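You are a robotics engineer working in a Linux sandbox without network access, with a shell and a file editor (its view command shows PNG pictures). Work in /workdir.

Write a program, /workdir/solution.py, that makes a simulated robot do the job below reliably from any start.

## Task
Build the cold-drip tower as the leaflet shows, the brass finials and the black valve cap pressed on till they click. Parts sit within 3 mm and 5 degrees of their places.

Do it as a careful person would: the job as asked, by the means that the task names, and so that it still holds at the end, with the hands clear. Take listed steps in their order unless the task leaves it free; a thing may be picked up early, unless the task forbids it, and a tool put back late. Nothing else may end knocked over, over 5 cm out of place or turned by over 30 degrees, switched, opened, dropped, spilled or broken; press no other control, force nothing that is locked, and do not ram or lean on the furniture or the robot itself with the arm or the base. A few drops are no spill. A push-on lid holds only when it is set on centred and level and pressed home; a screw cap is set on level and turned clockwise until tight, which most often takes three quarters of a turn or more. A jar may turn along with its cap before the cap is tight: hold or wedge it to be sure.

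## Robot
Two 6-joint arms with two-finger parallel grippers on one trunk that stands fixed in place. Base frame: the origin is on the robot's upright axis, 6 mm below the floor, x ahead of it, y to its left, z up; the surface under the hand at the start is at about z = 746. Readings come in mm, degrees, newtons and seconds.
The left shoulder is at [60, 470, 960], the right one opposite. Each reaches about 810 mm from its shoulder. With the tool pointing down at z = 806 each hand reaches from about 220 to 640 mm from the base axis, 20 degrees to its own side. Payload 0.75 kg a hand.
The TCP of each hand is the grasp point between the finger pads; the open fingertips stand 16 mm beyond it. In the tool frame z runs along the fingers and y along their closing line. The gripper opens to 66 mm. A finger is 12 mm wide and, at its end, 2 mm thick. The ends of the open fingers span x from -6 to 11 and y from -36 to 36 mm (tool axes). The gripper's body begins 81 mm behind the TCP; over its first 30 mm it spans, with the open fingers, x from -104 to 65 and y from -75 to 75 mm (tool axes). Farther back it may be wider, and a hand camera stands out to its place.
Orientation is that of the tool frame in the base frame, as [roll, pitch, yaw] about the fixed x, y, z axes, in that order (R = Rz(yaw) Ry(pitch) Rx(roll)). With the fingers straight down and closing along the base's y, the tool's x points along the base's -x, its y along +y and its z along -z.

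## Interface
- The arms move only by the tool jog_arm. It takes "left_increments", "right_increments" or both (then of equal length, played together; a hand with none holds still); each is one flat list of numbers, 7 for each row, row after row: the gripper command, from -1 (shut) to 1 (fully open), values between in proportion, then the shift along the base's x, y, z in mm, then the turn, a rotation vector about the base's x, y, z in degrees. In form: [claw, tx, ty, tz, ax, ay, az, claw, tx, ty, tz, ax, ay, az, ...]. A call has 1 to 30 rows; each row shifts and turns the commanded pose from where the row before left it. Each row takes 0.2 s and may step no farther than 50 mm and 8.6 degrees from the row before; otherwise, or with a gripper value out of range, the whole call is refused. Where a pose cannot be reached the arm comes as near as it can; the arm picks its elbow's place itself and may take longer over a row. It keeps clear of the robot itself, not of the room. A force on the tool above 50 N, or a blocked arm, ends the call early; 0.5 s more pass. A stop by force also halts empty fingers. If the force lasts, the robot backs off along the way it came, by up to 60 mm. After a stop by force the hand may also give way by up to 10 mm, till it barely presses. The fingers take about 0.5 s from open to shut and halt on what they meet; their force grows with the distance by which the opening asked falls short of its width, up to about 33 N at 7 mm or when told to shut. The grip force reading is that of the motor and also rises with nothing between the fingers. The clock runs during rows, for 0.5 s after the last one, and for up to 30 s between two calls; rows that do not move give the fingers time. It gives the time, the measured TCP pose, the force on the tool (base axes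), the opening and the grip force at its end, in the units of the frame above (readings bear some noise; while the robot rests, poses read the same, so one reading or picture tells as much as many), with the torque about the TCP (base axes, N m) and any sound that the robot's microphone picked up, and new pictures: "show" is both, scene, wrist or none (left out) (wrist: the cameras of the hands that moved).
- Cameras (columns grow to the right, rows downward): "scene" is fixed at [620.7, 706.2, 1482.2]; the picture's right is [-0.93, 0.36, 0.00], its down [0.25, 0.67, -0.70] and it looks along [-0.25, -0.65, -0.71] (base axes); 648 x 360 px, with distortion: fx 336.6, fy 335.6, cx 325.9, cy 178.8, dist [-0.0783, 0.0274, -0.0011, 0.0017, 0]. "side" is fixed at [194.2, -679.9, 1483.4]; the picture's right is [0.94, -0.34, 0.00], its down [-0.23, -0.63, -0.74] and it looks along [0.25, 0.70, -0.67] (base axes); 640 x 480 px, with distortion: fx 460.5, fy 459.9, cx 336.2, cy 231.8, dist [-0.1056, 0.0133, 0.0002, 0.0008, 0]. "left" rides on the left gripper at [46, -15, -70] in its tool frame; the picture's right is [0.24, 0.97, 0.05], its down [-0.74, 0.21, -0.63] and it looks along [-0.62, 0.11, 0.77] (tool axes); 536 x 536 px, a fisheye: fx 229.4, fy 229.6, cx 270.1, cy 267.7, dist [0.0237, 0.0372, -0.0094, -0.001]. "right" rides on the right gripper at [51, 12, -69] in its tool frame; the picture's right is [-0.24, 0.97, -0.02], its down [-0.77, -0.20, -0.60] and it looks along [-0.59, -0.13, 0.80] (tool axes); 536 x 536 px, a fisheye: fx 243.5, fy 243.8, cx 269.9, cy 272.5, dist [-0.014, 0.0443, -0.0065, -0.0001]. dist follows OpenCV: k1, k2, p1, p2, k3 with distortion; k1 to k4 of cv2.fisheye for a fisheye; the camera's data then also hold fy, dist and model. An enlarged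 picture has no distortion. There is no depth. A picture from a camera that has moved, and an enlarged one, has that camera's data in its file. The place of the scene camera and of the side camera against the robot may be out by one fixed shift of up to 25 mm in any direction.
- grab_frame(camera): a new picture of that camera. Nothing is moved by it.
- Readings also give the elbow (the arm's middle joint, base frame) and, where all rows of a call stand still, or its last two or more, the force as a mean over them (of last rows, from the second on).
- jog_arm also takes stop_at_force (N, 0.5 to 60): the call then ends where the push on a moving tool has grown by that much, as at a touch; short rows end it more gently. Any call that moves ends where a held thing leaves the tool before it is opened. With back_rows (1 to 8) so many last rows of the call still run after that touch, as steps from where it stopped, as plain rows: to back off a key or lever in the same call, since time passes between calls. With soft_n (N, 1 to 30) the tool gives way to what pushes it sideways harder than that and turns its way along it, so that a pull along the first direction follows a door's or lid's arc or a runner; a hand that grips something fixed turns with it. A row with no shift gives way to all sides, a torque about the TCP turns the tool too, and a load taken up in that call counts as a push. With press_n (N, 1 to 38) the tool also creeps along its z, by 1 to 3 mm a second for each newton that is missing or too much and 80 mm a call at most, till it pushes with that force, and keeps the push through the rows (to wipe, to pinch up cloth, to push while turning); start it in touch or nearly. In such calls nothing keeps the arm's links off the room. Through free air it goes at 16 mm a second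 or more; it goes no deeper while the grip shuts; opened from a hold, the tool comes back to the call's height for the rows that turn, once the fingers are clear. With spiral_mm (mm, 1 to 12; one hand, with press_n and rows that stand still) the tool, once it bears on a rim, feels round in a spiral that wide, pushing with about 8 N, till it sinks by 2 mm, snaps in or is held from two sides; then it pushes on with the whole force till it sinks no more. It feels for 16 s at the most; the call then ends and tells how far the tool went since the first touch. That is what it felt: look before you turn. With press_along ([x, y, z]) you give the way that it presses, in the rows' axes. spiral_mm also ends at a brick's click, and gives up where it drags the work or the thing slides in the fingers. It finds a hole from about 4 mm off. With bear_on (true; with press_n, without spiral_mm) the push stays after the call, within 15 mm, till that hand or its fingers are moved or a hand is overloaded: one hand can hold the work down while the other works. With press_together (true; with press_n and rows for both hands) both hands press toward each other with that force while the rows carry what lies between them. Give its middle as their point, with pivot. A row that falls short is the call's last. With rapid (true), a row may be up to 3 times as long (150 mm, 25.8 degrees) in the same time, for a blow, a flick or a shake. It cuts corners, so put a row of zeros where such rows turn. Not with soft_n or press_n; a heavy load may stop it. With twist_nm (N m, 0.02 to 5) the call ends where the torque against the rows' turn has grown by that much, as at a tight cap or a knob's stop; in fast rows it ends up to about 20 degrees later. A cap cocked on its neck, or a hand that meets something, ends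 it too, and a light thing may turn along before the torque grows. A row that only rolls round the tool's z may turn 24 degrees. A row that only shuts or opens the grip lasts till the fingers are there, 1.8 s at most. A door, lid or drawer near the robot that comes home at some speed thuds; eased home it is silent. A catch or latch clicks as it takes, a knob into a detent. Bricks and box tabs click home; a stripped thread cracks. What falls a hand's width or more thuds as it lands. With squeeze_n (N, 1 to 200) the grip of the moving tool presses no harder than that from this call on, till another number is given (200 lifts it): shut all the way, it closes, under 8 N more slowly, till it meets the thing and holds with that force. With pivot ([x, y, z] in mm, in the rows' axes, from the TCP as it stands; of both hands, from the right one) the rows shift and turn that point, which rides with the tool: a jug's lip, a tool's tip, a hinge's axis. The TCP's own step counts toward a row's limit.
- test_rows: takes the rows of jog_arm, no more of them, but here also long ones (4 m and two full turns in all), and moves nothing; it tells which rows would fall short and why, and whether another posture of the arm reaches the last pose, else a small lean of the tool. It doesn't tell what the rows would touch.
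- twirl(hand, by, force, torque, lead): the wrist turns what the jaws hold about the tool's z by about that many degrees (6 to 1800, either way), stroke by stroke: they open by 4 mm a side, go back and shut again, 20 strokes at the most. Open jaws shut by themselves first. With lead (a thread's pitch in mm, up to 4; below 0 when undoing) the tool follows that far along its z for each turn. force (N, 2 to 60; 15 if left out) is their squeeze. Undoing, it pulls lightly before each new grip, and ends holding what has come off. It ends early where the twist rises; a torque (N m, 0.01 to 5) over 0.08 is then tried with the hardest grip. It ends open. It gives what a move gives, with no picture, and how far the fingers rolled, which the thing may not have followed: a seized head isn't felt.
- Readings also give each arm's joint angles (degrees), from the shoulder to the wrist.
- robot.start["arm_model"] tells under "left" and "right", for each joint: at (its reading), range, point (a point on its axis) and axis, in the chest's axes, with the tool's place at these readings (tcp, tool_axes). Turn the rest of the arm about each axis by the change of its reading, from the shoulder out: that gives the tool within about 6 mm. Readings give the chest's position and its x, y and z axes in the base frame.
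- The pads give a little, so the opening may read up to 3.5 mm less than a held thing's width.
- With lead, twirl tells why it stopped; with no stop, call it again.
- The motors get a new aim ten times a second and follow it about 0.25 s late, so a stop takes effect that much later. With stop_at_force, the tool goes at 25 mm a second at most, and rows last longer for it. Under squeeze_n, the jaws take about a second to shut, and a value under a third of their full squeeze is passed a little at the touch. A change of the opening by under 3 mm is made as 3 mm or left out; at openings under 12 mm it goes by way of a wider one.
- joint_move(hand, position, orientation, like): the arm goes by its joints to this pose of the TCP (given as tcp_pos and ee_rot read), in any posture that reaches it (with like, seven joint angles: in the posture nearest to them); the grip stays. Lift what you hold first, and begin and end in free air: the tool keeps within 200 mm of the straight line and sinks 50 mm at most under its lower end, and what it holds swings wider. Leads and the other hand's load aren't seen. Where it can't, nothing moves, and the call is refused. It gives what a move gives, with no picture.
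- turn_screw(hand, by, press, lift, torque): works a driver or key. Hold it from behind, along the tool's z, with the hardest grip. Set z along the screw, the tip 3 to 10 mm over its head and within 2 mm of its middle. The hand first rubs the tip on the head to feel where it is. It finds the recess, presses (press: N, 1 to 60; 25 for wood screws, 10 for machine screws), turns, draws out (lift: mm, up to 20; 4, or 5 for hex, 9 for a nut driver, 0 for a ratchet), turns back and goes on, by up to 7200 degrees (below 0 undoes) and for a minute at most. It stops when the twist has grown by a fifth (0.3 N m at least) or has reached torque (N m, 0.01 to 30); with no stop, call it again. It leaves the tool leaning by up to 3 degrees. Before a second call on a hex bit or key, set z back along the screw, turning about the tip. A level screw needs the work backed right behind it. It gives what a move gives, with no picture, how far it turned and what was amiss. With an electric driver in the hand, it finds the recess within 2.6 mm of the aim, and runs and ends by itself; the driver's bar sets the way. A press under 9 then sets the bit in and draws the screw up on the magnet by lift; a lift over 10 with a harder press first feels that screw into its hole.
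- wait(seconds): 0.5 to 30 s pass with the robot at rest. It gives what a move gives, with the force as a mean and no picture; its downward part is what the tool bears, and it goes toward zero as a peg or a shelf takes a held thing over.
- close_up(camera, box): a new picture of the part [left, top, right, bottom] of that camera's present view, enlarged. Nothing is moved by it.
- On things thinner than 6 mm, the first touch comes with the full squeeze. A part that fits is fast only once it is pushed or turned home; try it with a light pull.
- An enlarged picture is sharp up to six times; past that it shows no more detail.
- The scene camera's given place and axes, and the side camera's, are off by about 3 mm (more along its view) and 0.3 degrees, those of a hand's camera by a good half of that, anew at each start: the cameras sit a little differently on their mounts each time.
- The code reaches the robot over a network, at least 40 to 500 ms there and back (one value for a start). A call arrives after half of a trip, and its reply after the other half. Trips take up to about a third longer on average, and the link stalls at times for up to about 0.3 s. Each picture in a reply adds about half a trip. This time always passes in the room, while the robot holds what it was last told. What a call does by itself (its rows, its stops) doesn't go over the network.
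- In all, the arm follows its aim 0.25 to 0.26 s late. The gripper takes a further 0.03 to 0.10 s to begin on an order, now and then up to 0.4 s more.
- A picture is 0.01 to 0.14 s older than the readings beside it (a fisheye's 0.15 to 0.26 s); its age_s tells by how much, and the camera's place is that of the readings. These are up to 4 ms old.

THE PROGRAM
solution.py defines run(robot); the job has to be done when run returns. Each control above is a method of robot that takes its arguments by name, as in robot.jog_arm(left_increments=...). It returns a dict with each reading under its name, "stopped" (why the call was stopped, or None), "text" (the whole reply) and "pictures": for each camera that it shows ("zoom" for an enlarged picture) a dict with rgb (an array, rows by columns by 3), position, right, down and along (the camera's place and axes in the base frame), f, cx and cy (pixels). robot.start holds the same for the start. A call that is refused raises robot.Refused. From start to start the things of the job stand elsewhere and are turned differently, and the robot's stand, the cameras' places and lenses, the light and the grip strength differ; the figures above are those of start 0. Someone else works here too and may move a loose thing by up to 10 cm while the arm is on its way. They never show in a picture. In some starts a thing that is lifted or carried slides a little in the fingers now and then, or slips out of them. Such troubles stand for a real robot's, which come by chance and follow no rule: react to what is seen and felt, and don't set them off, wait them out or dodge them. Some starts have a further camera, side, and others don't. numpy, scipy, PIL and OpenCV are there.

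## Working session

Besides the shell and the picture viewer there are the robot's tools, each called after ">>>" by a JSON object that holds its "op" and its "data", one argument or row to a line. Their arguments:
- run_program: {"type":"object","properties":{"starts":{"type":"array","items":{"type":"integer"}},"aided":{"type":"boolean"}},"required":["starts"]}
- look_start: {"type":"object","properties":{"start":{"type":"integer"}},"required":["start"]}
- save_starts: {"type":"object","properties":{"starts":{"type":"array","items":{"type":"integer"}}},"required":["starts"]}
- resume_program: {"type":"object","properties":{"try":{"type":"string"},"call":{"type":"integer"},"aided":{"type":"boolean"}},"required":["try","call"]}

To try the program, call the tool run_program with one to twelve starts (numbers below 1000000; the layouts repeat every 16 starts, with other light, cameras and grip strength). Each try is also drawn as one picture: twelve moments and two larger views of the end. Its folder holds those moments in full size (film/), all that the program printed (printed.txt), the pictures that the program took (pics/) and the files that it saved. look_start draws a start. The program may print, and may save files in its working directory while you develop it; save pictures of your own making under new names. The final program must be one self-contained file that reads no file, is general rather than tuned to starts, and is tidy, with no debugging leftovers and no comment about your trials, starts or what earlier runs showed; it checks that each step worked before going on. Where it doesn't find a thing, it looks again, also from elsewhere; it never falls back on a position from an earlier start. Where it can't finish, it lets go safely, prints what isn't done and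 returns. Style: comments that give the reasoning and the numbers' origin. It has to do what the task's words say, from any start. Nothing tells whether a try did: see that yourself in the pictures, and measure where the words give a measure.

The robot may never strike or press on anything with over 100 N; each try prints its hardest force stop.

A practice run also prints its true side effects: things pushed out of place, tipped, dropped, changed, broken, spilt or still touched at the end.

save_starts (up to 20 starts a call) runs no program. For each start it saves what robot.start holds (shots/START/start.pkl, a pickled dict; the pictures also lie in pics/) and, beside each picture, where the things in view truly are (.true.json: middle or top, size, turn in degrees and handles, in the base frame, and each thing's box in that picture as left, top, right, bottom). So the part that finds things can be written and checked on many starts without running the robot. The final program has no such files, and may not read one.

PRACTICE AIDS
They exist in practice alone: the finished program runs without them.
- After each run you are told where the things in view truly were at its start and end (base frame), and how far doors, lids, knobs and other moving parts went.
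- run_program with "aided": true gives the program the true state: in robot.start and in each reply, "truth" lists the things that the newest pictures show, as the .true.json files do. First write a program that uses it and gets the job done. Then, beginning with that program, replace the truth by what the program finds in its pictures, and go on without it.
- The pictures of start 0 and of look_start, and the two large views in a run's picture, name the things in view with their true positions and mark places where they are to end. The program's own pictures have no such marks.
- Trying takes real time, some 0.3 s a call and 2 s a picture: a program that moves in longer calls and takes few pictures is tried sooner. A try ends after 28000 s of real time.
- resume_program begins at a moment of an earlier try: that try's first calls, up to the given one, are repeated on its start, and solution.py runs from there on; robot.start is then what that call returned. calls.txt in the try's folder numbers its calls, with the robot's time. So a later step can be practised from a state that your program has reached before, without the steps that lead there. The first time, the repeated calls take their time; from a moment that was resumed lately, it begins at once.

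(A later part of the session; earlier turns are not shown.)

```bash
cd /workdir && wc -l src/*.py && ls runs | tail -5
```

```text
   188 src/a_geom.py
   266 src/b_shapes.py
   170 src/c_belief.py
   237 src/d_vision.py
   289 src/e_kit.py
   134 src/f_arm.py
   303 src/g_plan.py
   385 src/h_job.py
  1972 total
017_start10
017_start13
017_start2
018_start13
019_start13
```

```bash
cd /workdir && cat src/h_job.py
```

```text
# ---------------------------------------------------------------- the job

# Poses of the left hand (x, y, z, azimuth toward the middle, lean); the right hand's are mirrored.
PARK = (300, 480, 1100, 0, 10)
SURVEY = [(420, 570, 1080, 60, 25), (510, 400, 1090, 0, 0), (460, 200, 1090, 20, 3), (330, 110, 1070, 0, 25),
          (340, 370, 1070, 15, 25)]
PRESSED = ("finial", "cap")


def posed(views):
    return [(view, view.camera().T) for view in views]


class Job:
    def __init__(self, robot):
        self.belief = Belief()
        self.arms = [Arm(robot, side, self.belief) for side in ("left", "right")]
        self.kit = Kit(self.belief, self.arms)
        self.planner = Planner(self.kit)

    # ------------------------------------------------------------ getting about and looking

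    def station(self, arm, x, y, z, azimuth, lean):
        return pose([x, y * arm.outward, z], tool_rotation(-azimuth * arm.outward * DEG, lean * DEG))

    def travel(self, arm, T, roll=0.0):
        """Goes to a pose by a free way; the other hand, if empty and in the way, makes room."""
        goal, other = arm.calibration.readings_for(T, roll), self.planner.other(arm)
        if goal is None:
            raise Trouble("out of reach")
        try:
            self.follow(arm, goal)
        except Barred:
            if other.held:
                raise
            print("  barred") #DEV
            self.follow(other, other.chain.inverse(self.station(other, *PARK)))
            self.follow(arm, goal)

    def follow(self, arm, goal):
        if np.abs(goal - arm.q).max() > DEG:
            for q in self.planner.route(arm, goal):
                try:
                    arm.swing(q)
                except Barred:                          # the robot refuses a swing that bulges far from the straight line
                    for stop in np.linspace(arm.q, q, 4)[1:]:
                        arm.swing(stop)

    def watch(self, helper, part, worker, skip=0):
        """Brings the idle hand's camera to where it sees the part go in, passing over the best places if told to."""
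        for T in self.planner.lookouts(helper, part, worker)[skip::4]:
            try:
                return self.travel(helper, T)
            except Barred:
                continue

    def hover(self, arm, T, height):
        """Goes to so much above T, in the posture from which the tool can come straight down to it."""
        roll = 0.0
        for level in np.linspace(0, height, 5):
            q = arm.calibration.readings_for(raised(T, level), roll)
            roll = roll if q is None else q[3]
        self.travel(arm, raised(T, height), roll)

    def park(self, arm):
        self.travel(arm, self.station(arm, *PARK))

    def look(self, arm, parts, points=None):
        """Takes a picture and learns from it; returns the parts that it shows where they may be."""
        view = arm.view(points)
        seen = [part for part in parts if self.kit.spot(view, part)]
        REC.look(self, view, view.shown, seen) #DEV
        return seen

    def around(self, part, margin, top=np.inf):
        """Points that enclose the part, up to some height on it."""
        points = hull_points(part)
        points = np.vstack([points, points * [1, 1, 0] + UP * part.shape.height * self.belief.scale])
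        points[:, 2] = np.minimum(points[:, 2], top)
        points = apply(part.frame().T, points)
        return np.vstack([points + margin * axis for axis in np.vstack([np.eye(3), -np.eye(3)])])

    def circle(self, arm, point, distance=300):
        """Pictures of a place from above and from two sides."""
        views = []
        for turn, lean in ((50, 30), (0, 3), (-50, 30)):
            for share in (1, 0.7, 0.4, 0):
                T = self.planner.vantage(arm, point, distance, turn * share, lean + (30 - lean) * (1 - share))
                if self.planner.strain(arm, T, 0) < np.inf and self.planner.room(arm)(apply(T, finger_points(66))) > 25:
                    self.travel(arm, T)
                    views.append(arm.view())
                    break
        return views

    def survey(self):
        kit, views = self.kit, []
        for arm in self.arms:
            arm.swing(self.planner.aloft(arm, arm.q, 1080))
            arm.swing(arm.chain.inverse(self.station(arm, *PARK)))
        for arm in self.arms:
            for station in SURVEY:
                arm.swing(arm.chain.inverse(self.station(arm, *station)))
                views.append(arm.view())
        if not kit.calibrate(views):
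            raise Trouble("the base and the shelves are not to be seen")
        kit.find_trays(posed(views))
        self.planner.mark_out()
        for arm, tray in zip(self.arms, kit.trays):
            for view in self.circle(arm, tray.frame().T[:3, 3] + 30 * UP):
                arm.calibration.moved_to(view.q)
                for part in [kit.base] + kit.of("shelf") + [tray]:
                    match = kit.match(view, part)
                    if match.quality > 0.42 and match.share > 0.4:
                        kit.accept(part, match)
                views.append(view)
            self.park(arm)
        kit.find(posed(views), [part for part in kit.parts if part.kind in LOOKS])
        print("missing", [p.kind for p in kit.parts if not p.found], "scale %.3f" % self.belief.scale) #DEV

    def search(self, part):
        """Looks for a part that has moved or fallen: around where it was last, then all over the work."""
        kit, places = self.kit, [part.middle()] * part.link.anchor[:3, 3].any().item()
        places += sorted((thing.middle() for thing in kit.trays + [kit.base]), key=lambda p: np.linalg.norm(p - part.middle()))
        part.pass_to(None, spread(0, 0))
        part.found = False
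        for place in places:
            place[2] = self.belief.table + 30
            arm = self.arms[int(place[1] < 0)]
            views = posed(self.circle(arm, place, 280))
            offers = kit.candidates(views, part.kind, place, True) if part.kind in LOOKS else kit.plate_candidates(views, part)
            print("  offers", [(round(m, 2), T[:3, 3].round(), T[:3, 2]) for m, T in offers[:5]]) #DEV
            if self.confirm(arm, part, [offer for offer in offers[:6] if offer[0] > max(0.5, offers[0][0] - 0.35)]):
                return
        raise Trouble("it is nowhere to be seen")

    def confirm(self, arm, part, offers):
        """Settles in enlarged pictures which of the poses on offer the part has, if any."""
        best = (0.0,)
        for merit, T in offers:
            self.kit.put(part, T, part.doubt(3, 4))
            match = self.kit.match(arm.view(self.around(part, 12)), part)
            print("   #%d" % REC.n, "offer %.2f q %.2f s %.2f" % (merit, match.quality, match.share)) #DEV
            if match.quality > 1.3 * FAINT.get(part.kind, 0.35) and match.quality + merit / 5 > best[0] and match.share > 0.4:
                best = match.quality + merit / 5, T, match
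        part.found = len(best) > 1
        if part.found:
            self.kit.put(part, best[1], part.doubt(3, 4))
            self.kit.accept(part, best[2])
            print("  found", part.frame().T[:3, 3], part.frame().T[:3, 2]) #DEV
        return part.found

    def drag(self, arm, goal):
        """Short strokes, each pulling harder by as much as the last fell behind."""
        pull = 2.0
        for _ in range(12):
            left = (goal - arm.frame().T)[:3, 3] * [1, 1, 0]
            if np.linalg.norm(left) < 6 or pull > 14:
                break
            aim = pose(-unit(left) * max(np.linalg.norm(left) - 25, 0)) @ goal
            arm.line(aim, 4, push=pull * unit(left))
            pull += 0.3 * (aim - arm.frame().T)[:3, 3] @ unit(left)
            print("  towed", (arm.frame().T - aim)[:3, 3], "%.1f" % pull, arm.opening, arm.force) #DEV
        arm.line(arm.frame().T, push=0 * UP)

    def draw_base(self, base):
        """Slides the base within easy reach of both arms."""
        for _ in range(3):
            shift = (self.planner.site() - base.frame().T[:3, 3]) * [1, 1, 0]
            print("shift", shift) #DEV
            if np.linalg.norm(shift) < 25:
                break
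            arm, grasp = self.planner.tow(shift)
            self.approach(arm, base, grasp)
            arm.line(base.frame().T @ grasp, 2, push=-4 * UP)
            before = arm.frame().T
            self.close_on(arm, base)
            try:
                self.drag(arm, pose(shift) @ before)
            finally:
                moved = (arm.frame().T - before)[:3, 3] * [1, 1, 0]
                base.link.become(Frame(pose(moved)) @ base.frame(), spread((5, 5, 0.3), (0.1, 0.1, 6)))
            self.let_go(arm, base)
            if not self.look(arm, [base], self.around(base, 15)):
                raise Trouble("it did not follow the hand")
        for arm in self.arms:
            self.travel(arm, self.planner.vantage(arm, base.middle(), 270, 0, 30))
            if not self.look(arm, [base], self.around(base, 15)):
                raise Trouble("it is not where it was")
            self.park(arm)

    # ------------------------------------------------------------ one part

    def approach(self, arm, part, grasp):
        """Brings the open fingers to just above the grasp, looking at the part on the way."""
        lift, opening = self.planner.lift_for(part), self.planner.opening_for(part)
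        self.hover(arm, part.frame().T @ grasp, lift)
        part.link.loosen(part.doubt((2, 2, 0.5), (0.5, 0.5, 2)))
        if not self.look(arm, [part], self.around(part, 12)):
            raise Trouble("it is not where it was")
        view = arm.view() #DEV
        print("   others", ["%s %d q%d s%d" % (o.kind[:4], np.linalg.norm(m.T[:3, 3]), 100 * m.quality, 100 * m.share) for o in self.kit.parts[1:] if o.found and not o.holder and o is not part and o.shape.height > 50 and np.linalg.norm(o.middle() - part.middle()) < 220 for m in [self.kit.match(view, o)]]) #DEV
        if opening < 63:
            arm.grip(opening)
        arm.line(raised(part.frame().T @ grasp, lift - LIFT + 12))
        if not self.look(arm, [part], self.around(part, 6)):
            raise Trouble("it is not where it was")
        arm.line(raised(part.frame().T @ grasp, 15), 4)
        arm.line(raised(part.frame().T @ grasp, 7), 3)

    def holds(self, arm, part):
        return -5 < arm.opening - GRIPS[part.kind][0] * self.belief.scale < 3      # the pads give by up to 3.5 mm

    def close_on(self, arm, part):
        arm.grip(0)
        print("  opening %.1f of %.1f" % (arm.opening, GRIPS[part.kind][0] * self.belief.scale)) #DEV
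        if not self.holds(arm, part):
            raise Trouble("the fingers did not get it")

    def pick(self, arm, part, grasp):
        self.approach(arm, part, grasp)
        arm.line(part.frame().T @ grasp, 2, push=0 * UP)
        print("  at grasp", (arm.frame().T - part.frame().T @ grasp)[:3, 3]) #DEV
        self.close_on(arm, part)
        part.pass_to(arm, spread(0, 0))
        arm.held = part
        aside = apply(part.link.T @ grasp, PAD)[1]      # the shutting fingers have centred it between them
        part.link.become(Frame(pose([0, -aside, 0])) @ part.link.frame(), part.doubt(1.5, 2))
        arm.line(raised(arm.frame().T, LIFT + 15), 4)
        self.look(arm, [part], self.around(part, 8))

    def let_go(self, arm, part):
        arm.held = None
        if arm.claw < 1:
            arm.grip(arm.opening + 9)
        for lift in np.array([1, 0.6, 0.3]) * (self.planner.lift_for(part) + 10):
            if self.planner.strain(arm, raised(arm.frame().T, lift), 0) < np.inf:
                arm.line(raised(arm.frame().T, lift), 5)
                break
        arm.grip(66)

    def marks(self, part):
        """The parts of the tower by which this one's place is told: the top plate and its guides."""
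        deck = ([self.kit.base] + [shelf for shelf in self.kit.of("shelf") if shelf.holder is self.kit.base and shelf is not part])[-1]
        return [deck] + [guide for guide in self.kit.guides(part) if guide is not deck]

    def sight(self, part, doubt):
        """Both cameras look at the part and its place, allowing that it or the tower has shifted by so much."""
        part.link.loosen(part.doubt(doubt, doubt))
        self.kit.base.link.loosen(spread((0.5, 0.5, 0), (0, 0, 0.25)) * doubt)
        seen = []
        for arm in sorted(self.arms, key=lambda arm: arm.held is None):
            mouth = apply(self.kit.target(part), ring_points(part.shape.radius + 20, part.entry - 20, 20)[0])
            seen += self.look(arm, self.marks(part) + [part], np.vstack([self.around(part, 4 * doubt), mouth]))
        if part not in seen or len(set(seen)) < 2:
            raise Trouble("it does not show at its place")

    def place(self, arm, part):
        kit, planner, entry = self.kit, self.planner, part.entry * self.belief.scale
        cost, berth = planner.berth(arm, part, inv(part.link.T), planner.room(arm, hands=False))
        if cost == np.inf: print("  no berth") #DEV

        def tool(height):
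            return raised(kit.target(part) @ berth, height - berth[2, 3]) @ inv(part.link.T)

        def miss():
            return (part.frame().T - kit.target(part))[:3, 3]

        def sinks(height):
            for push in (0, 2.5):
                arm.line(tool(height), 2, push=-push * UP)
                print("  down %.0f" % height, miss() - UP * height, arm.force) #DEV
                if miss()[2] < height + 2.5 + (entry - height) / 15:
                    return True
            return False

        self.hover(arm, tool(0), kit.headroom(part) + 30)
        for attempt in range(8):
            if attempt % 2 == 0:
                self.watch(planner.other(arm), part, tool(0), 2 * attempt)
            self.sight(part, 2.5)
            print("  miss", miss() - UP * entry, "tilt", part.frame().T[:2, 2] / DEG) #DEV
            arm.line(tool(entry + 10), 4)
            self.sight(part, 1)
            for _ in range(4):
                arm.line(tool(entry + 6), 2)
                arm.line(tool(entry + 2.5), 2)
                print("  near", miss() - UP * entry) #DEV
                if np.hypot(*miss()[:2]) < 1.0:
                    break
                arm.line(tool(entry + 10), 4)
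            if all(sinks(height) for height in np.linspace(max(entry - 5.5, 0), berth[2, 3], int(entry / 12) + 2)):
                break
            print("stuck", part.kind, miss() - UP * entry) #DEV
        else:
            raise Trouble("it does not go in")
        if not berth[2, 3]:
            arm.line(tool(0), 2, push=-2 * UP)
        print("  in", miss(), arm.force) #DEV
        part.holder = kit.base
        part.link.become(Frame(pose(part.place)), spread(0, 0))
        self.let_go(arm, part)

    def inspect(self, part, proud=0.0):
        """Sees whether the part sits at its place, or no more than so much proud of it."""
        part.link.loosen(spread((0, 0, 3), 0))
        self.kit.base.link.loosen(spread((1.5, 1.5, 0), (0, 0, 1)))
        self.sight(part, 1)
        off = between(pose(part.place), part.link.T)
        print("  left at", off / spread(1, 1)) #DEV
        if np.hypot(*off[:2]) > 2.5 or off[2] > 2.5 + proud or np.hypot(*off[3:5]) > 4 * DEG:
            raise Trouble("it sits off its place")
        self.belief.assume(part.link.frame().J, -off, spread((0.3, 0.3, 0.7 + proud), 0.15))     # the seats' play

    def press(self, part):
        """Bears on the part with shut fingers, harder and harder, till it clicks."""
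        arm, touch = self.planner.poke(part)
        self.watch(self.planner.other(arm), part, part.frame().T @ touch)
        self.hover(arm, part.frame().T @ touch, 30)
        self.look(arm, [part], self.around(part, 12))
        arm.grip(0)
        for height in (15, 7, 2):
            arm.line(raised(part.frame().T @ touch, height), 3)
        for push in range(0, 80, 4):
            arm.line(raised(part.frame().T @ touch, -4), 2, push=-push * UP)
            slid = (arm.frame().T - part.frame().T @ touch)[:3, 3]
            print("  press", arm.side[0], push, slid, arm.force, arm.clicks) #DEV
            if arm.clicks or arm.force[2] > 38 or np.linalg.norm(slid) > 6:     # the stiffest fits take about 28 N
                break
        arm.line(raised(part.frame().T @ touch, -2), 2, push=0 * UP)
        self.let_go(arm, part)

    def fit(self, part):
        for arm in self.arms:
            arm.clicks = 0
        if part.holder is None:
            self.planner.mark_out()
            arm, grasp, worker = self.planner.choose(part)
            print(part.kind, arm.side, "lean %.0f" % (np.arccos(-grasp[2, 2]) / DEG), "cost %.1f" % self.planner.cost) #DEV
            self.watch(self.planner.other(arm), part, worker)
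            self.pick(arm, part, grasp)
        if part.holder in self.arms:
            self.place(part.holder, part)
        for _ in range(3 * (part.kind in PRESSED)):
            if not any(arm.clicks for arm in self.arms):
                self.inspect(part, part.entry / 2)
                self.press(part)
        self.inspect(part)

    def recover(self, part):
        """After a mishap: frees the hands, unless one still has the part, and finds the part again."""
        if part.holder in self.arms and self.holds(part.holder, part):
            return
        for arm in self.arms:
            if arm.claw < 1 or self.planner.room(arm)(apply(arm.frame().T, finger_points(66))) < 15:
                if arm.held:
                    part.pass_to(None, spread(0, 0))
                    print("lost at", part.frame().T[:3, 3] - UP * self.belief.table) #DEV
                self.let_go(arm, part)
        self.search(part)

    def build(self):
        if self.kit.base.found: self.survey = self.draw_base = lambda *a: 0 #DEV
        self.survey()
        for part in self.kit.parts:
            if part.holder is self.kit.base: continue #DEV
            REC.mark(self, part) #DEV
            for attempt in range(5):
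                try:
                    if attempt or not part.found:
                        self.recover(part)
                    (self.draw_base if part is self.kit.base else self.fit)(part)
                    break
                except Trouble as trouble:
                    print("TROUBLE", part.kind, trouble, REC.n) #DEV
                    if not part.found: raise #DEV
            else:
                raise Trouble("gave up")
        for arm in self.arms:
            self.park(arm)


def run(robot):
    job = Job(robot)
    job = REC.resume(job) #DEV
    job.build()
```

```bash
cd /workdir && cat src/g_plan.py src/f_arm.py
```

```text
# ---------------------------------------------------------------- choosing grips, ways and viewpoints

PAD = np.array([4.0, 0.0, 9.0])         # the middle of the fingertips' pads, in tool axes
TALL = 250.0                            # height of a bottle that may stand beside the work
TIP = np.array([9.0, 0.0, 16.0])        # the corner of the fingertips that is lowest when they lean
LIFT = 25.0                             # a part is lifted straight by this much more than frees it

# Where a part is taken: its width there, and the heights that may be used.
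GRIPS = {
    "carafe": (46.4, (71,)), "dark post": (19, (70, 85, 100)), "shelf": (21.65, (0,)), "cylinder": (55, (55,)),
    "sieve": (12.8, (51,)), "dish": (58, (12,)), "pale post": (19, (55, 70, 84)), "finial": (21, (11,)),
    "tank": (54.4, (78,)), "stem": (10, (97,)), "lid": (58, (12,)), "cap": (24.2, (8,)), "base": (21.75, (0,)),
}


def skin(x, y, z, spacing):
    """Points on the faces of a box."""
    axes = [np.linspace(*span, int((span[1] - span[0]) / spacing) + 2) for span in (x, y, z)]
    points = np.stack(np.meshgrid(*axes), -1).reshape(-1, 3)
    return points[((points == points.min(0)) | (points == points.max(0))).any(1)]


# The gripper's rail, the camera, the bracket opposite it and the wrist (tool axes).
BODY = np.vstack([skin((-20, 24), (-75, 75), (-105, -71), 14), skin((30, 68), (-32, 32), (-100, -66), 12),
                  skin((-113, -38), (-22, 22), (-140, -92), 25), skin((-30, 30), (-30, 30), (-230, -105), 30)])


def finger_points(opening):
    z = np.r_[16, 12, 8, 2, -5, np.arange(-14, -75, -10)]
    upper, lower = np.maximum(0.353 * z - 6.7, -25), np.where(z < -42, 31, 12.3 - 0.204 * z)
    inner, outer = 1.97 - 0.123 * z, np.minimum(7.9 - 0.385 * z, 25)
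    return np.vstack([np.c_[x, side * (opening / 2 + y), z] for x in (upper, (upper + lower) / 2, lower)
                      for y in (inner, outer) for side in (1, -1)])


def hull_points(part):
    if isinstance(part.shape, Plate):
        return np.vstack([part.shape.outline(12)[0], ring_points(35, 0, 12)[0]]) * part.belief.scale
    return np.vstack([ring_points(radius, z, 15)[0] for radius, bottom, top in part.shape.hull
                      for z in np.linspace(bottom, top, int((top - bottom) / 25) + 2)]) * part.belief.scale


def cheapest(options, complaint):
    """What goes with the least of the costs that the options begin with."""
    cost, *rest = min(options, key=lambda option: option[0])
    if cost == np.inf:
        raise Trouble(complaint)
    return rest


def upright(T):
    return T[2, 2] > 0.8


class Planner:
    def __init__(self, kit):
        self.kit, self.belief, self.bounds = kit, kit.belief, [(UP, 0)] * 3

    def other(self, arm):
        return next(other for other in self.kit.arms if other is not arm)

    def beyond_work(self, points):
        """How far the points lie past the outer and far ends of the work, where other things stand."""
        return np.max([points @ way - limit for way, limit in self.bounds], 0)

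    def mark_out(self):
        """The work reaches to a little past the trays, and to a hand's width past any part beside them."""
        left, right = (tray.frame().T[:3, 3] for tray in self.kit.trays)
        along = unit((left - right) * [1, 1, 0])
        edges = np.vstack([apply(tray.frame().T, hull_points(tray)) for tray in self.kit.trays])
        parts = np.array([part.frame().T[:3, 3] for part in self.kit.parts if part.found and not part.holder])
        self.bounds = [(way, max((edges @ way).max() + 50, (parts @ way).max() + 110, limit))
                       for way, (_, limit) in zip((along, -along, np.cross(along, UP)), self.bounds)]

    def room(self, arm, skip=None, hands=True):
        """A function that tells how far points stay from the table, the parts and the other hand."""
        solids = [(part.shape, part.inward()) for part in self.kit.parts + self.kit.trays
                  if part.found and part is not skip and part is not arm.held]
        other = self.other(arm)
        tree = cKDTree(apply(other.frame().T, np.vstack([BODY, finger_points(other.opening)])))

        def clearance(points):
            heights = points[:, 2] - self.belief.table
            least = min(heights.min(), np.maximum(heights - TALL, -self.beyond_work(points)).min(), 50)
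            for shape, X in solids:
                near = apply(X, points)
                near = near[(np.hypot(near[:, 0], near[:, 1]) < shape.radius + 50) & (near[:, 2] < shape.height + 50)]
                if len(near):
                    least = min(least, shape.distance(near).min())
            return min(least, tree.query(points, distance_upper_bound=70)[0].min() - 15) if hands else least

        return clearance

    def strain(self, arm, T, lift):
        """How badly the arm is placed for moving straight between T and so much above it."""
        cost, roll, body = 0.0, 0.0, apply(T, BODY) - arm.chain.shoulder
        # The robot keeps its hands off the arms' pedestals and the platform that they stand on.
        if (((body[:, 2] < 10) & (np.hypot(body[:, 0], body[:, 1]) < 140)) | ((body[:, 2] < -80) & (body[:, 0] < 55))).any():
            return np.inf
        for step, height in enumerate(np.linspace(0, lift, 4 if lift else 1)):
            q = arm.calibration.readings_for(raised(T, height), roll)
            if q is None or (np.abs(q - arm.chain.limits.mean(1)) > np.ptp(arm.chain.limits, axis=1) / 2 - 5 * DEG).any():
                return np.inf
            both = np.array([q, q + self.belief.x[arm.calibration.joints][:6]])
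            elbow, wrist = (both[:, 2].min() - arm.chain.crook) / DEG, np.abs(both[:, 4]).min() / DEG
            if elbow < 14:
                return np.inf
            swivel = abs(q[3] - roll) / DEG if step else 0
            # A straight elbow or wrist magnifies every small correction; a rolled forearm is hard to unwind.
            cost = max(cost, (max(45 - elbow, 0) / 15) ** 2 + (max(20 - wrist, 0) / 7) ** 2 + (swivel / 20) ** 2
                       + (q[3] / (75 * DEG)) ** 2 + (q[4] < 0))
            roll = q[3]
        return cost

    def opening_for(self, part):
        return min(GRIPS[part.kind][0] * self.belief.scale + 16, 66)

    def lift_for(self, part):
        """How far the hand has to rise to be over the part, or to have it out of its rack."""
        return LIFT + (max(part.shape.height - min(GRIPS[part.kind][1]), 15) if upright(part.frame().T) else part.shape.radius + 10)

    def grasps(self, part, floor=1.8):
        """Poses of the tool in the part's axes, with their costs; the fingertips stay above the floor given.

        A part that lies on its side is taken more across its axis, and less deep so as to miss the table.
        """
        flat, scale = isinstance(part.shape, Plate), self.belief.scale
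        leans, depths = (range(5, 76, 5), (0,)) if upright(part.frame().T) else (range(50, 121, 7), (0, 2.5, 5))
        for lean, depth, azimuth, height in product(leans, depths, (150, -30) if flat else (0,), GRIPS[part.kind][1]):
            R = tool_rotation(azimuth * DEG, lean * DEG)
            lowest = floor - ((finger_points(0) - PAD)[finger_points(0)[:, 2] > -15] @ R[2]).min()
            point = (part.shape.web * scale if flat else 0) + UP * max(height * scale, lowest)
            yield pose(point - R @ (PAD + UP * depth), R), ((lean - 30) / 40) ** 2 + height / 100 + depth / 2

    def best_turn(self, arm, part, T, grasp, opening, lift, clearance):
        """The best of the turns about its own axis that leave the part the same, as (cost, angle)."""
        ahead = (heading(arm.bearing(T[:3, 3])) if abs(T[2, 2]) > 0.8 else -UP) @ T[:3, :3]
        straight = np.arctan2(ahead[1], ahead[0]) - np.arctan2(-grasp[0, 1], grasp[1, 1])
        angles = np.arange(3) * 120 * DEG if isinstance(part.shape, Plate) else straight + np.arange(-90, 91, 10) * DEG
        points, best = np.vstack([BODY, finger_points(opening)]), (np.inf, 0.0)
        for angle in sorted(angles, key=lambda angle: abs(wrap(angle - straight))):
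            cost, tool = (wrap(angle - straight) / (60 * DEG)) ** 2, turned(T, angle) @ grasp
            if cost < best[0]:
                cost += self.strain(arm, tool, lift)
            if cost < best[0]:
                placed = apply(tool, points)
                body, fingers = clearance(placed[:len(BODY)]), clearance(placed[len(BODY):])
                if body > 1.5 and fingers > 0.3:
                    best = min(best, (cost + (max(15 - body, 0) / 8) ** 2 + (max(5 - fingers, 0) / 3) ** 2, angle))
        return best

    def berth(self, arm, part, grasp, clearance):
        """The cost of putting the part in with this grasp, and its pose on letting go, from its target."""
        opening, options = min(GRIPS[part.kind][0] * self.belief.scale + 7, 66), []
        for drop in range(0, 19, 3) if part.kind == "sieve" else (0,):      # the fingers barely fit the cylinder
            cost, angle = self.best_turn(arm, part, raised(self.kit.target(part), drop), grasp, opening,
                                         self.kit.headroom(part) + 15, clearance)
            options.append((cost + drop / 2, pose(UP * drop, rot(UP * angle))))
        return min(options, key=lambda option: option[0])

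    def choose(self, part):
        """The arm and the grasp that suit both the part's place now and its place in the tower."""
        best, T = (np.inf,), part.frame().T
        for arm in self.kit.arms:
            clearance = self.room(arm, skip=part, hands=False)
            for grasp, cost in sorted(self.grasps(part), key=lambda entry: entry[1]):
                if cost < best[0] and part.shape.distance(apply(grasp, BODY) / self.belief.scale).min() > 5:
                    taking, angle = self.best_turn(arm, part, T, grasp, self.opening_for(part), self.lift_for(part), clearance)
                    if cost + taking < best[0]:
                        placing, berth = self.berth(arm, part, grasp, clearance)
                        if cost + taking + placing < best[0]:
                            best = (cost + taking + placing, arm, turned(pose(), angle) @ grasp,
                                    self.kit.target(part) @ berth @ grasp)
        if best[0] == np.inf:
            raise Trouble("no hand can take it and put it in")
        self.cost = best[0] #DEV
        return best[1:]

    def poke(self, part):
        """The arm, and its pose in the part's axes, for pressing on the part's top with shut fingers."""
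        options = []
        for arm, lean in product(self.kit.arms, range(10, 46, 5)):
            R = tool_rotation(0, lean * DEG)
            touch = pose(UP * part.shape.height * self.belief.scale - R @ TIP, R)
            cost, angle = self.best_turn(arm, part, part.frame().T, touch, 0, 25, self.room(arm, part, hands=False))
            lever = np.linalg.norm((part.middle() - arm.chain.shoulder)[:2])
            options.append((cost + (lean / 25) ** 2 + lever / 150, arm, turned(pose(), angle) @ touch))
        return cheapest(options, "no hand can press it")

    def site(self):
        """Where to build: a place between the trays, on a free straight way, that both arms reach with ease."""
        kit, T = self.kit, self.kit.base.frame().T
        rim = apply(T, hull_points(kit.base))
        loose = [(part.shape, part.inward()) for part in kit.parts[1:] if part.found]

        def gap(shift):
            return min([kit.level_at(rim + shift).min()]
                       + [shape.distance(apply(X, rim + shift + 20 * UP)).min() for shape, X in loose])

        # The table is known to reach as far forward as the trays' inner front corners do.
        a, b = (apply(tray.frame().T, np.array([-150, -side * 145, 0]) * self.belief.scale)
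                for tray, side in zip(kit.trays, (1, -1)))
        back, least = unit(np.cross(UP, b - a)), min(gap(0) - 1, 8)
        shifts = np.array([(x, y, 0) for x in range(-240, 1, 10) for y in range(-120, 121, 10)])
        reaches = np.array([np.linalg.norm((T[:3, 3] + shifts - arm.chain.shoulder)[:, :2], axis=1) for arm in kit.arms])
        costs = (np.maximum(reaches - [[560], [590]], 0) ** 2).sum(0) / 50 + 0.1 * np.linalg.norm(shifts, axis=1)
        best = (np.inf, np.zeros(3))
        for cost, shift in sorted(zip(costs, shifts), key=lambda entry: entry[0]):
            if cost < best[0] and (((rim + shift - a) @ back).min() > 0 or not shift.any()):
                cost += max(30 - gap(shift), 0)
                if cost < best[0] and all(gap(shift * t) > least for t in np.linspace(1, 0.1, 10)):
                    best = cost, shift
        return T[:3, 3] + best[1]

    def tow(self, shift):
        """The arm and the grasp, one fingertip in the recess and one outside, for sliding the base this far."""
        base, options = self.kit.base, []
        for arm in self.kit.arms:
            clearance = self.room(arm, skip=base, hands=False)
            for grasp, cost in self.grasps(base, self.kit.parts[1].place[2] * self.belief.scale):
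                taking, angle = self.best_turn(arm, base, base.frame().T, grasp, 40, 40, clearance)
                grasp = turned(pose(), angle) @ grasp
                T = base.frame().T @ grasp
                room = min([clearance(apply(T, BODY) + t * shift) for t in np.linspace(0, 1, 5)]
                           + [base.shape.distance(apply(grasp, BODY) / self.belief.scale).min()])
                cost += taking + self.strain(arm, pose(shift) @ T, 40) + (max(20 - room, 0) / 4) ** 2
                options.append((cost, arm, grasp))
        return cheapest(options, "no hand reaches it")

    def aloft(self, arm, q, height):
        """A posture like q with the tool at least this high, drawn in toward the shoulder if need be."""
        T = arm.calibration.tool(q, arm.chain.forward(q)).T
        T[2, 3] = max(T[2, 3], height)
        for _ in range(30):
            lifted = arm.calibration.readings_for(T, q[3])
            if lifted is not None and lifted[2] - arm.chain.crook > min(20 * DEG, q[2] - arm.chain.crook - DEG):
                return lifted
            T[:3, 3] -= 10 * heading(q[0])
        return q

    def route(self, arm, goal):
        """Postures that lead to the goal with the hand and its load clear of everything."""
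        clearance = self.room(arm)
        points = [BODY[::2], finger_points(arm.opening)[::2]]
        points = np.vstack(points + ([apply(arm.held.link.T, hull_points(arm.held))] if arm.held else []))

        def tool(q):
            return arm.calibration.tool(q, arm.chain.forward(q)).T

        ends = [apply(tool(q), points) for q in (arm.q, goal)]
        rooms, low = [clearance(end) for end in ends], min(tool(q)[2, 3] for q in (arm.q, goal))
        options, legs = [], {}

        def shortfall(a, b):
            worst = 0.0
            for q in np.linspace(a, b, int(np.abs((b - a) / [1, 1, 1, 3, 3, 4]).max() / (2.5 * DEG)) + 4)[1:]:
                placed = apply(tool(q), points)
                # The soft arm strays up to 3 cm under way, less so near the ends.
                wanted = min([35] + [room - 3 + 0.15 * np.linalg.norm(placed - end, axis=1).min()
                                     for room, end in zip(rooms, ends)])
                worst = max(worst, (wanted - clearance(placed)) / max(wanted, 5))
            return worst

        for height, rungs in product(low + np.arange(0, 400, 40), ((), (50,), (40, 100))):
            up, down = ([self.aloft(arm, q, min(tool(q)[2, 3] + rung, height)) for rung in (*rungs, np.inf)]
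                        for q in (arm.q, goal))
            stops = [arm.q]
            for q in up + down[::-1]:
                if min(np.abs(q - stops[-1]).max(), np.abs(q - goal).max()) > DEG:
                    stops.append(q)
            ways = [(tuple(a), tuple(b)) for a, b in zip(stops, stops[1:] + [goal])]
            legs.update({way: shortfall(*np.array(way)) for way in ways if way not in legs})
            options.append((max(legs[way] for way in ways), stops[1:] + [goal]))
            if options[-1][0] < 0.1:
                break
        worst, stops = min(options, key=lambda option: option[0])
        if worst > 0.1: print("  route shortfall %.2f" % worst, np.round(rooms)) #DEV
        if worst > 0.75:
            raise Barred("no free way")
        return stops

    def vantage(self, arm, point, distance, turn, lean):
        """The tool's pose from which the point shows past the fingers; angles in degrees."""
        R = tool_rotation(arm.bearing(point) + turn * DEG, lean * DEG)
        return pose(point - R @ (arm.mount[:3, 3] + distance * unit([-0.2, 0, 1])), R)

    def lookouts(self, arm, part, worker):
        """Poses, best first, from which the idle hand sees the part's place across the working hand's sight."""
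        points = apply(self.kit.target(part), ring_points(min(part.shape.radius, POST_CIRCLE), part.entry + 5, 20)[0])
        clearance, middle, options = self.room(arm, hands=False), points.mean(0), []
        hand = np.vstack([BODY, finger_points(66)])
        busy = cKDTree(np.vstack([apply(raised(worker, height), hand) for height in (0, 50, 100)]))
        solids = [(other.shape, other.inward()) for other in self.kit.parts if other.found and other is not part]
        for distance, turn, lean in product((200, 240, 290, 350), range(-45, 46, 15), (35, 45, 55, 65)):
            T = self.vantage(arm, middle, distance, turn, lean)
            cost = distance / 100 + 2 * (T[:3, 1] @ worker[:3, 1]) ** 2 + ((lean - 50) / 20) ** 2 + self.strain(arm, T, 0) / 10
            if cost < np.inf and min(clearance(apply(T, hand)), busy.query(apply(T, hand[::3]))[0].min() - 35) > 40:
                eye = apply(T, arm.mount[:3, 3])
                hidden = [shape.hides(apply(X, points + 12 * unit(eye - middle)), apply(X, eye), 2) for shape, X in solids]
                options.append((cost + 6 * np.any(hidden, 0).mean(), T))
        return [T for _, T in sorted(options, key=lambda option: option[0])]


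# ---------------------------------------------------------------- moving an arm

class Trouble(Exception):
    """A step did not go as planned."""


class Barred(Trouble):
    """There is no free way to a pose; nothing has moved."""


class Arm:
    """Drives one arm so that its readings, not its commands, come to the wanted values."""
    GIVE = np.array([0.7, 0.24, 0.15, 0.6, 0.6, 0.6]) * DEG     # each joint's yield per N m, measured by pressing
    DEAD = np.array([0.04, 0.02, 0.04, 0.1, 0.05, 0.1]) * DEG   # a smaller turn than this is not worth asking for

    def __init__(self, robot, side, belief):
        self.robot, self.side = robot, side
        self.chain = Chain(robot.start, side)
        self.outward = np.sign(self.chain.shoulder[1])
        self.mount = inv(read_pose(robot.start, side)) @ camera_pose(robot.start["pictures"][side])
        self.calibration = Calibration(belief, self.chain, self.mount)
        self.clicks = 0
        self.note(robot.start)
        self.aim, self.command, self.claw, self.held = self.q, self.read, 1.0, None
        self.ways = np.ones(6, int)                     # the direction in which each joint last turned
        self.bias, self.push = np.zeros(6), np.zeros(3)

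    def note(self, reply):
        self.q, self.read = self.chain.read(reply, self.side), read_pose(reply, self.side)
        self.opening, self.force = reply[self.side + "_grip_width"], np.array(reply[self.side + "_ft_force"])
        self.clicks += reply.get("heard", "").count("click")
        self.calibration.moved_to(self.q)

    def frame(self):
        return self.calibration.tool(self.q, self.read)

    def bearing(self, point):
        return np.arctan2(*(point - self.chain.shoulder)[1::-1])

    def lag(self, q):
        """Reading less command at rest: droop under the arm's weight, and friction against the last turn."""
        weight = self.calibration.errors(q)[1, 6]
        droop = np.array([0, 0.28 + 0.13 * weight, 0.4, 0, 0.2, 0])
        friction = np.array([0.09, 0.27 + 0.08 * abs(weight), 0.4, 0.18, 0.21, 0.14])
        return (droop - friction * self.ways) * DEG + self.bias

    def swing(self, q):
        """Goes to a posture by the joints; this also makes the robot's commanded pose known."""
        self.ways = np.where(q > self.q, 1, -1)
        self.bias *= 0.7
        aim = q - self.lag(q)
        T = self.chain.forward(aim)
        try:
            reply = self.robot.joint_move(
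                hand=self.side, position=T[:3, 3].tolist(), like=np.insert(aim * self.chain.signs / DEG, 2, 0).tolist(),
                orientation=Rotation.from_matrix(T[:3, :3]).as_euler("xyz", degrees=True).tolist())
        except self.robot.Refused as refusal:
            raise Barred(str(refusal))
        self.aim, self.command, self.push = aim, T, np.zeros(3)
        self.note(reply)
        REC.note("swing", (self.side, q, aim, self.q)) #DEV
        if reply["stopped"]:
            raise Trouble(reply["stopped"])

    def send(self, aims):
        """Commands these joint angles, one to a row, and lets the arm come to rest."""
        rows, self.aim = [], aims[-1]
        for aim in aims:
            A, B = self.command, self.chain.forward(aim)
            shift, turn = (B - A)[:3, 3], rotvec(B[:3, :3] @ A[:3, :3].T) / DEG
            count = int(max(np.linalg.norm(shift) / 20, np.linalg.norm(turn) / 5)) + 1
            shift, turn = (shift / count).round(1), (turn / count).round(2)     # as the robot itself rounds them
            self.command = pose(A[:3, 3] + count * shift, rot(count * turn * DEG) @ A[:3, :3])
            rows += [np.r_[self.claw, shift, turn]] * count
        rows += [np.r_[self.claw, np.zeros(6)]] * 2
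        for first in range(0, len(rows), 30):
            reply = self.robot.jog_arm(**{self.side + "_increments": np.ravel(rows[first:first + 30]).tolist()})
            self.note(reply)
            if reply["stopped"]:
                self.swing(self.q)
                raise Trouble(reply["stopped"])

    def line(self, T, pace=6.0, push=None):
        """Moves the true tool straight to T, pace mm to a row.

        With a push (a force in newtons) the joints are sent on by as much as they yield to it. Without
        one the tool is taken to be in free air, and what it misses by is learnt for the next move.
        """
        start, before = self.frame().T, self.q
        twist = between(start, T)
        pushed, self.push = self.push, np.zeros(3) if push is None else push
        count = int(max(np.linalg.norm(twist[:3]) / pace, np.linalg.norm(twist[3:]) / (3 * DEG),
                        np.linalg.norm(self.push - pushed) / 2)) + 2
        aims, q, wanted = [self.aim], self.q, self.q
        for t in np.arange(1, count + 1) / count:
            q = self.calibration.readings_for(nudge(start, twist * t), q[3])
            if q is None:
                raise Trouble("out of reach")
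            going = np.abs(q - wanted) > self.DEAD
            self.ways = np.where(going, np.sign(q - wanted), self.ways)
            going |= (wanted != before) & ((q - wanted) * self.ways > 0)
            wanted = np.where(going, q, wanted)
            aim = wanted - self.lag(wanted)
            if push is not None or pushed.any():
                force = (pushed + (self.push - pushed) * t) @ T[:3, :3]
                aims.append(aim + self.GIVE * (force @ self.chain.jacobian(q)[:3]) / 1000)
            else:
                aims.append(np.where(going, aim, aims[-1]))
        self.send(aims[1:])
        REC.note("line", (self.side, before, wanted, aims[0], self.aim, self.q, self.ways, pace, push, self.force)) #DEV
        if push is None:
            self.bias += 0.35 * np.clip(self.q - wanted, -DEG / 2, DEG / 2) * (wanted != before)

    def grip(self, opening):
        self.claw = float(np.clip(opening / 33 - 1, -1, 1))
        self.send([self.aim] * 2)

    def view(self, points=None):
        """A new picture from this hand; given points, enlarged so that they fill it."""
        if points is None:
            picture = self.robot.grab_frame(camera=self.side)["pictures"][self.side]
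        else:
            lens = Lens(self.robot.start["pictures"][self.side])
            seen = apply(inv(self.frame().T @ self.calibration.mount.T), points)
            flat = np.clip(seen[:, :2] / np.maximum(seen[:, 2:], 1), -1.8, 1.8)
            middle, half = (flat.max(0) + flat.min(0)) / 2, max(np.ptp(flat, axis=0).max() / 2, 0.17)
            corners = lens.project(np.c_[middle + half * np.array([(-1, -1), (-1, 1), (1, -1), (1, 1)]), np.ones(4)])
            low, high = np.sort(corners, 0)[1:3]        # the enlargement spans the box's straightened corners
            box = np.r_[np.clip(low, 0, lens.size - 20), np.clip(np.maximum(high, low + 20), 20, lens.size)]
            picture = self.robot.close_up(camera=self.side, box=box.astype(int).tolist())["pictures"]["zoom"]
        self.read = camera_pose(picture) @ inv(self.mount)
        return View(picture, self)
```

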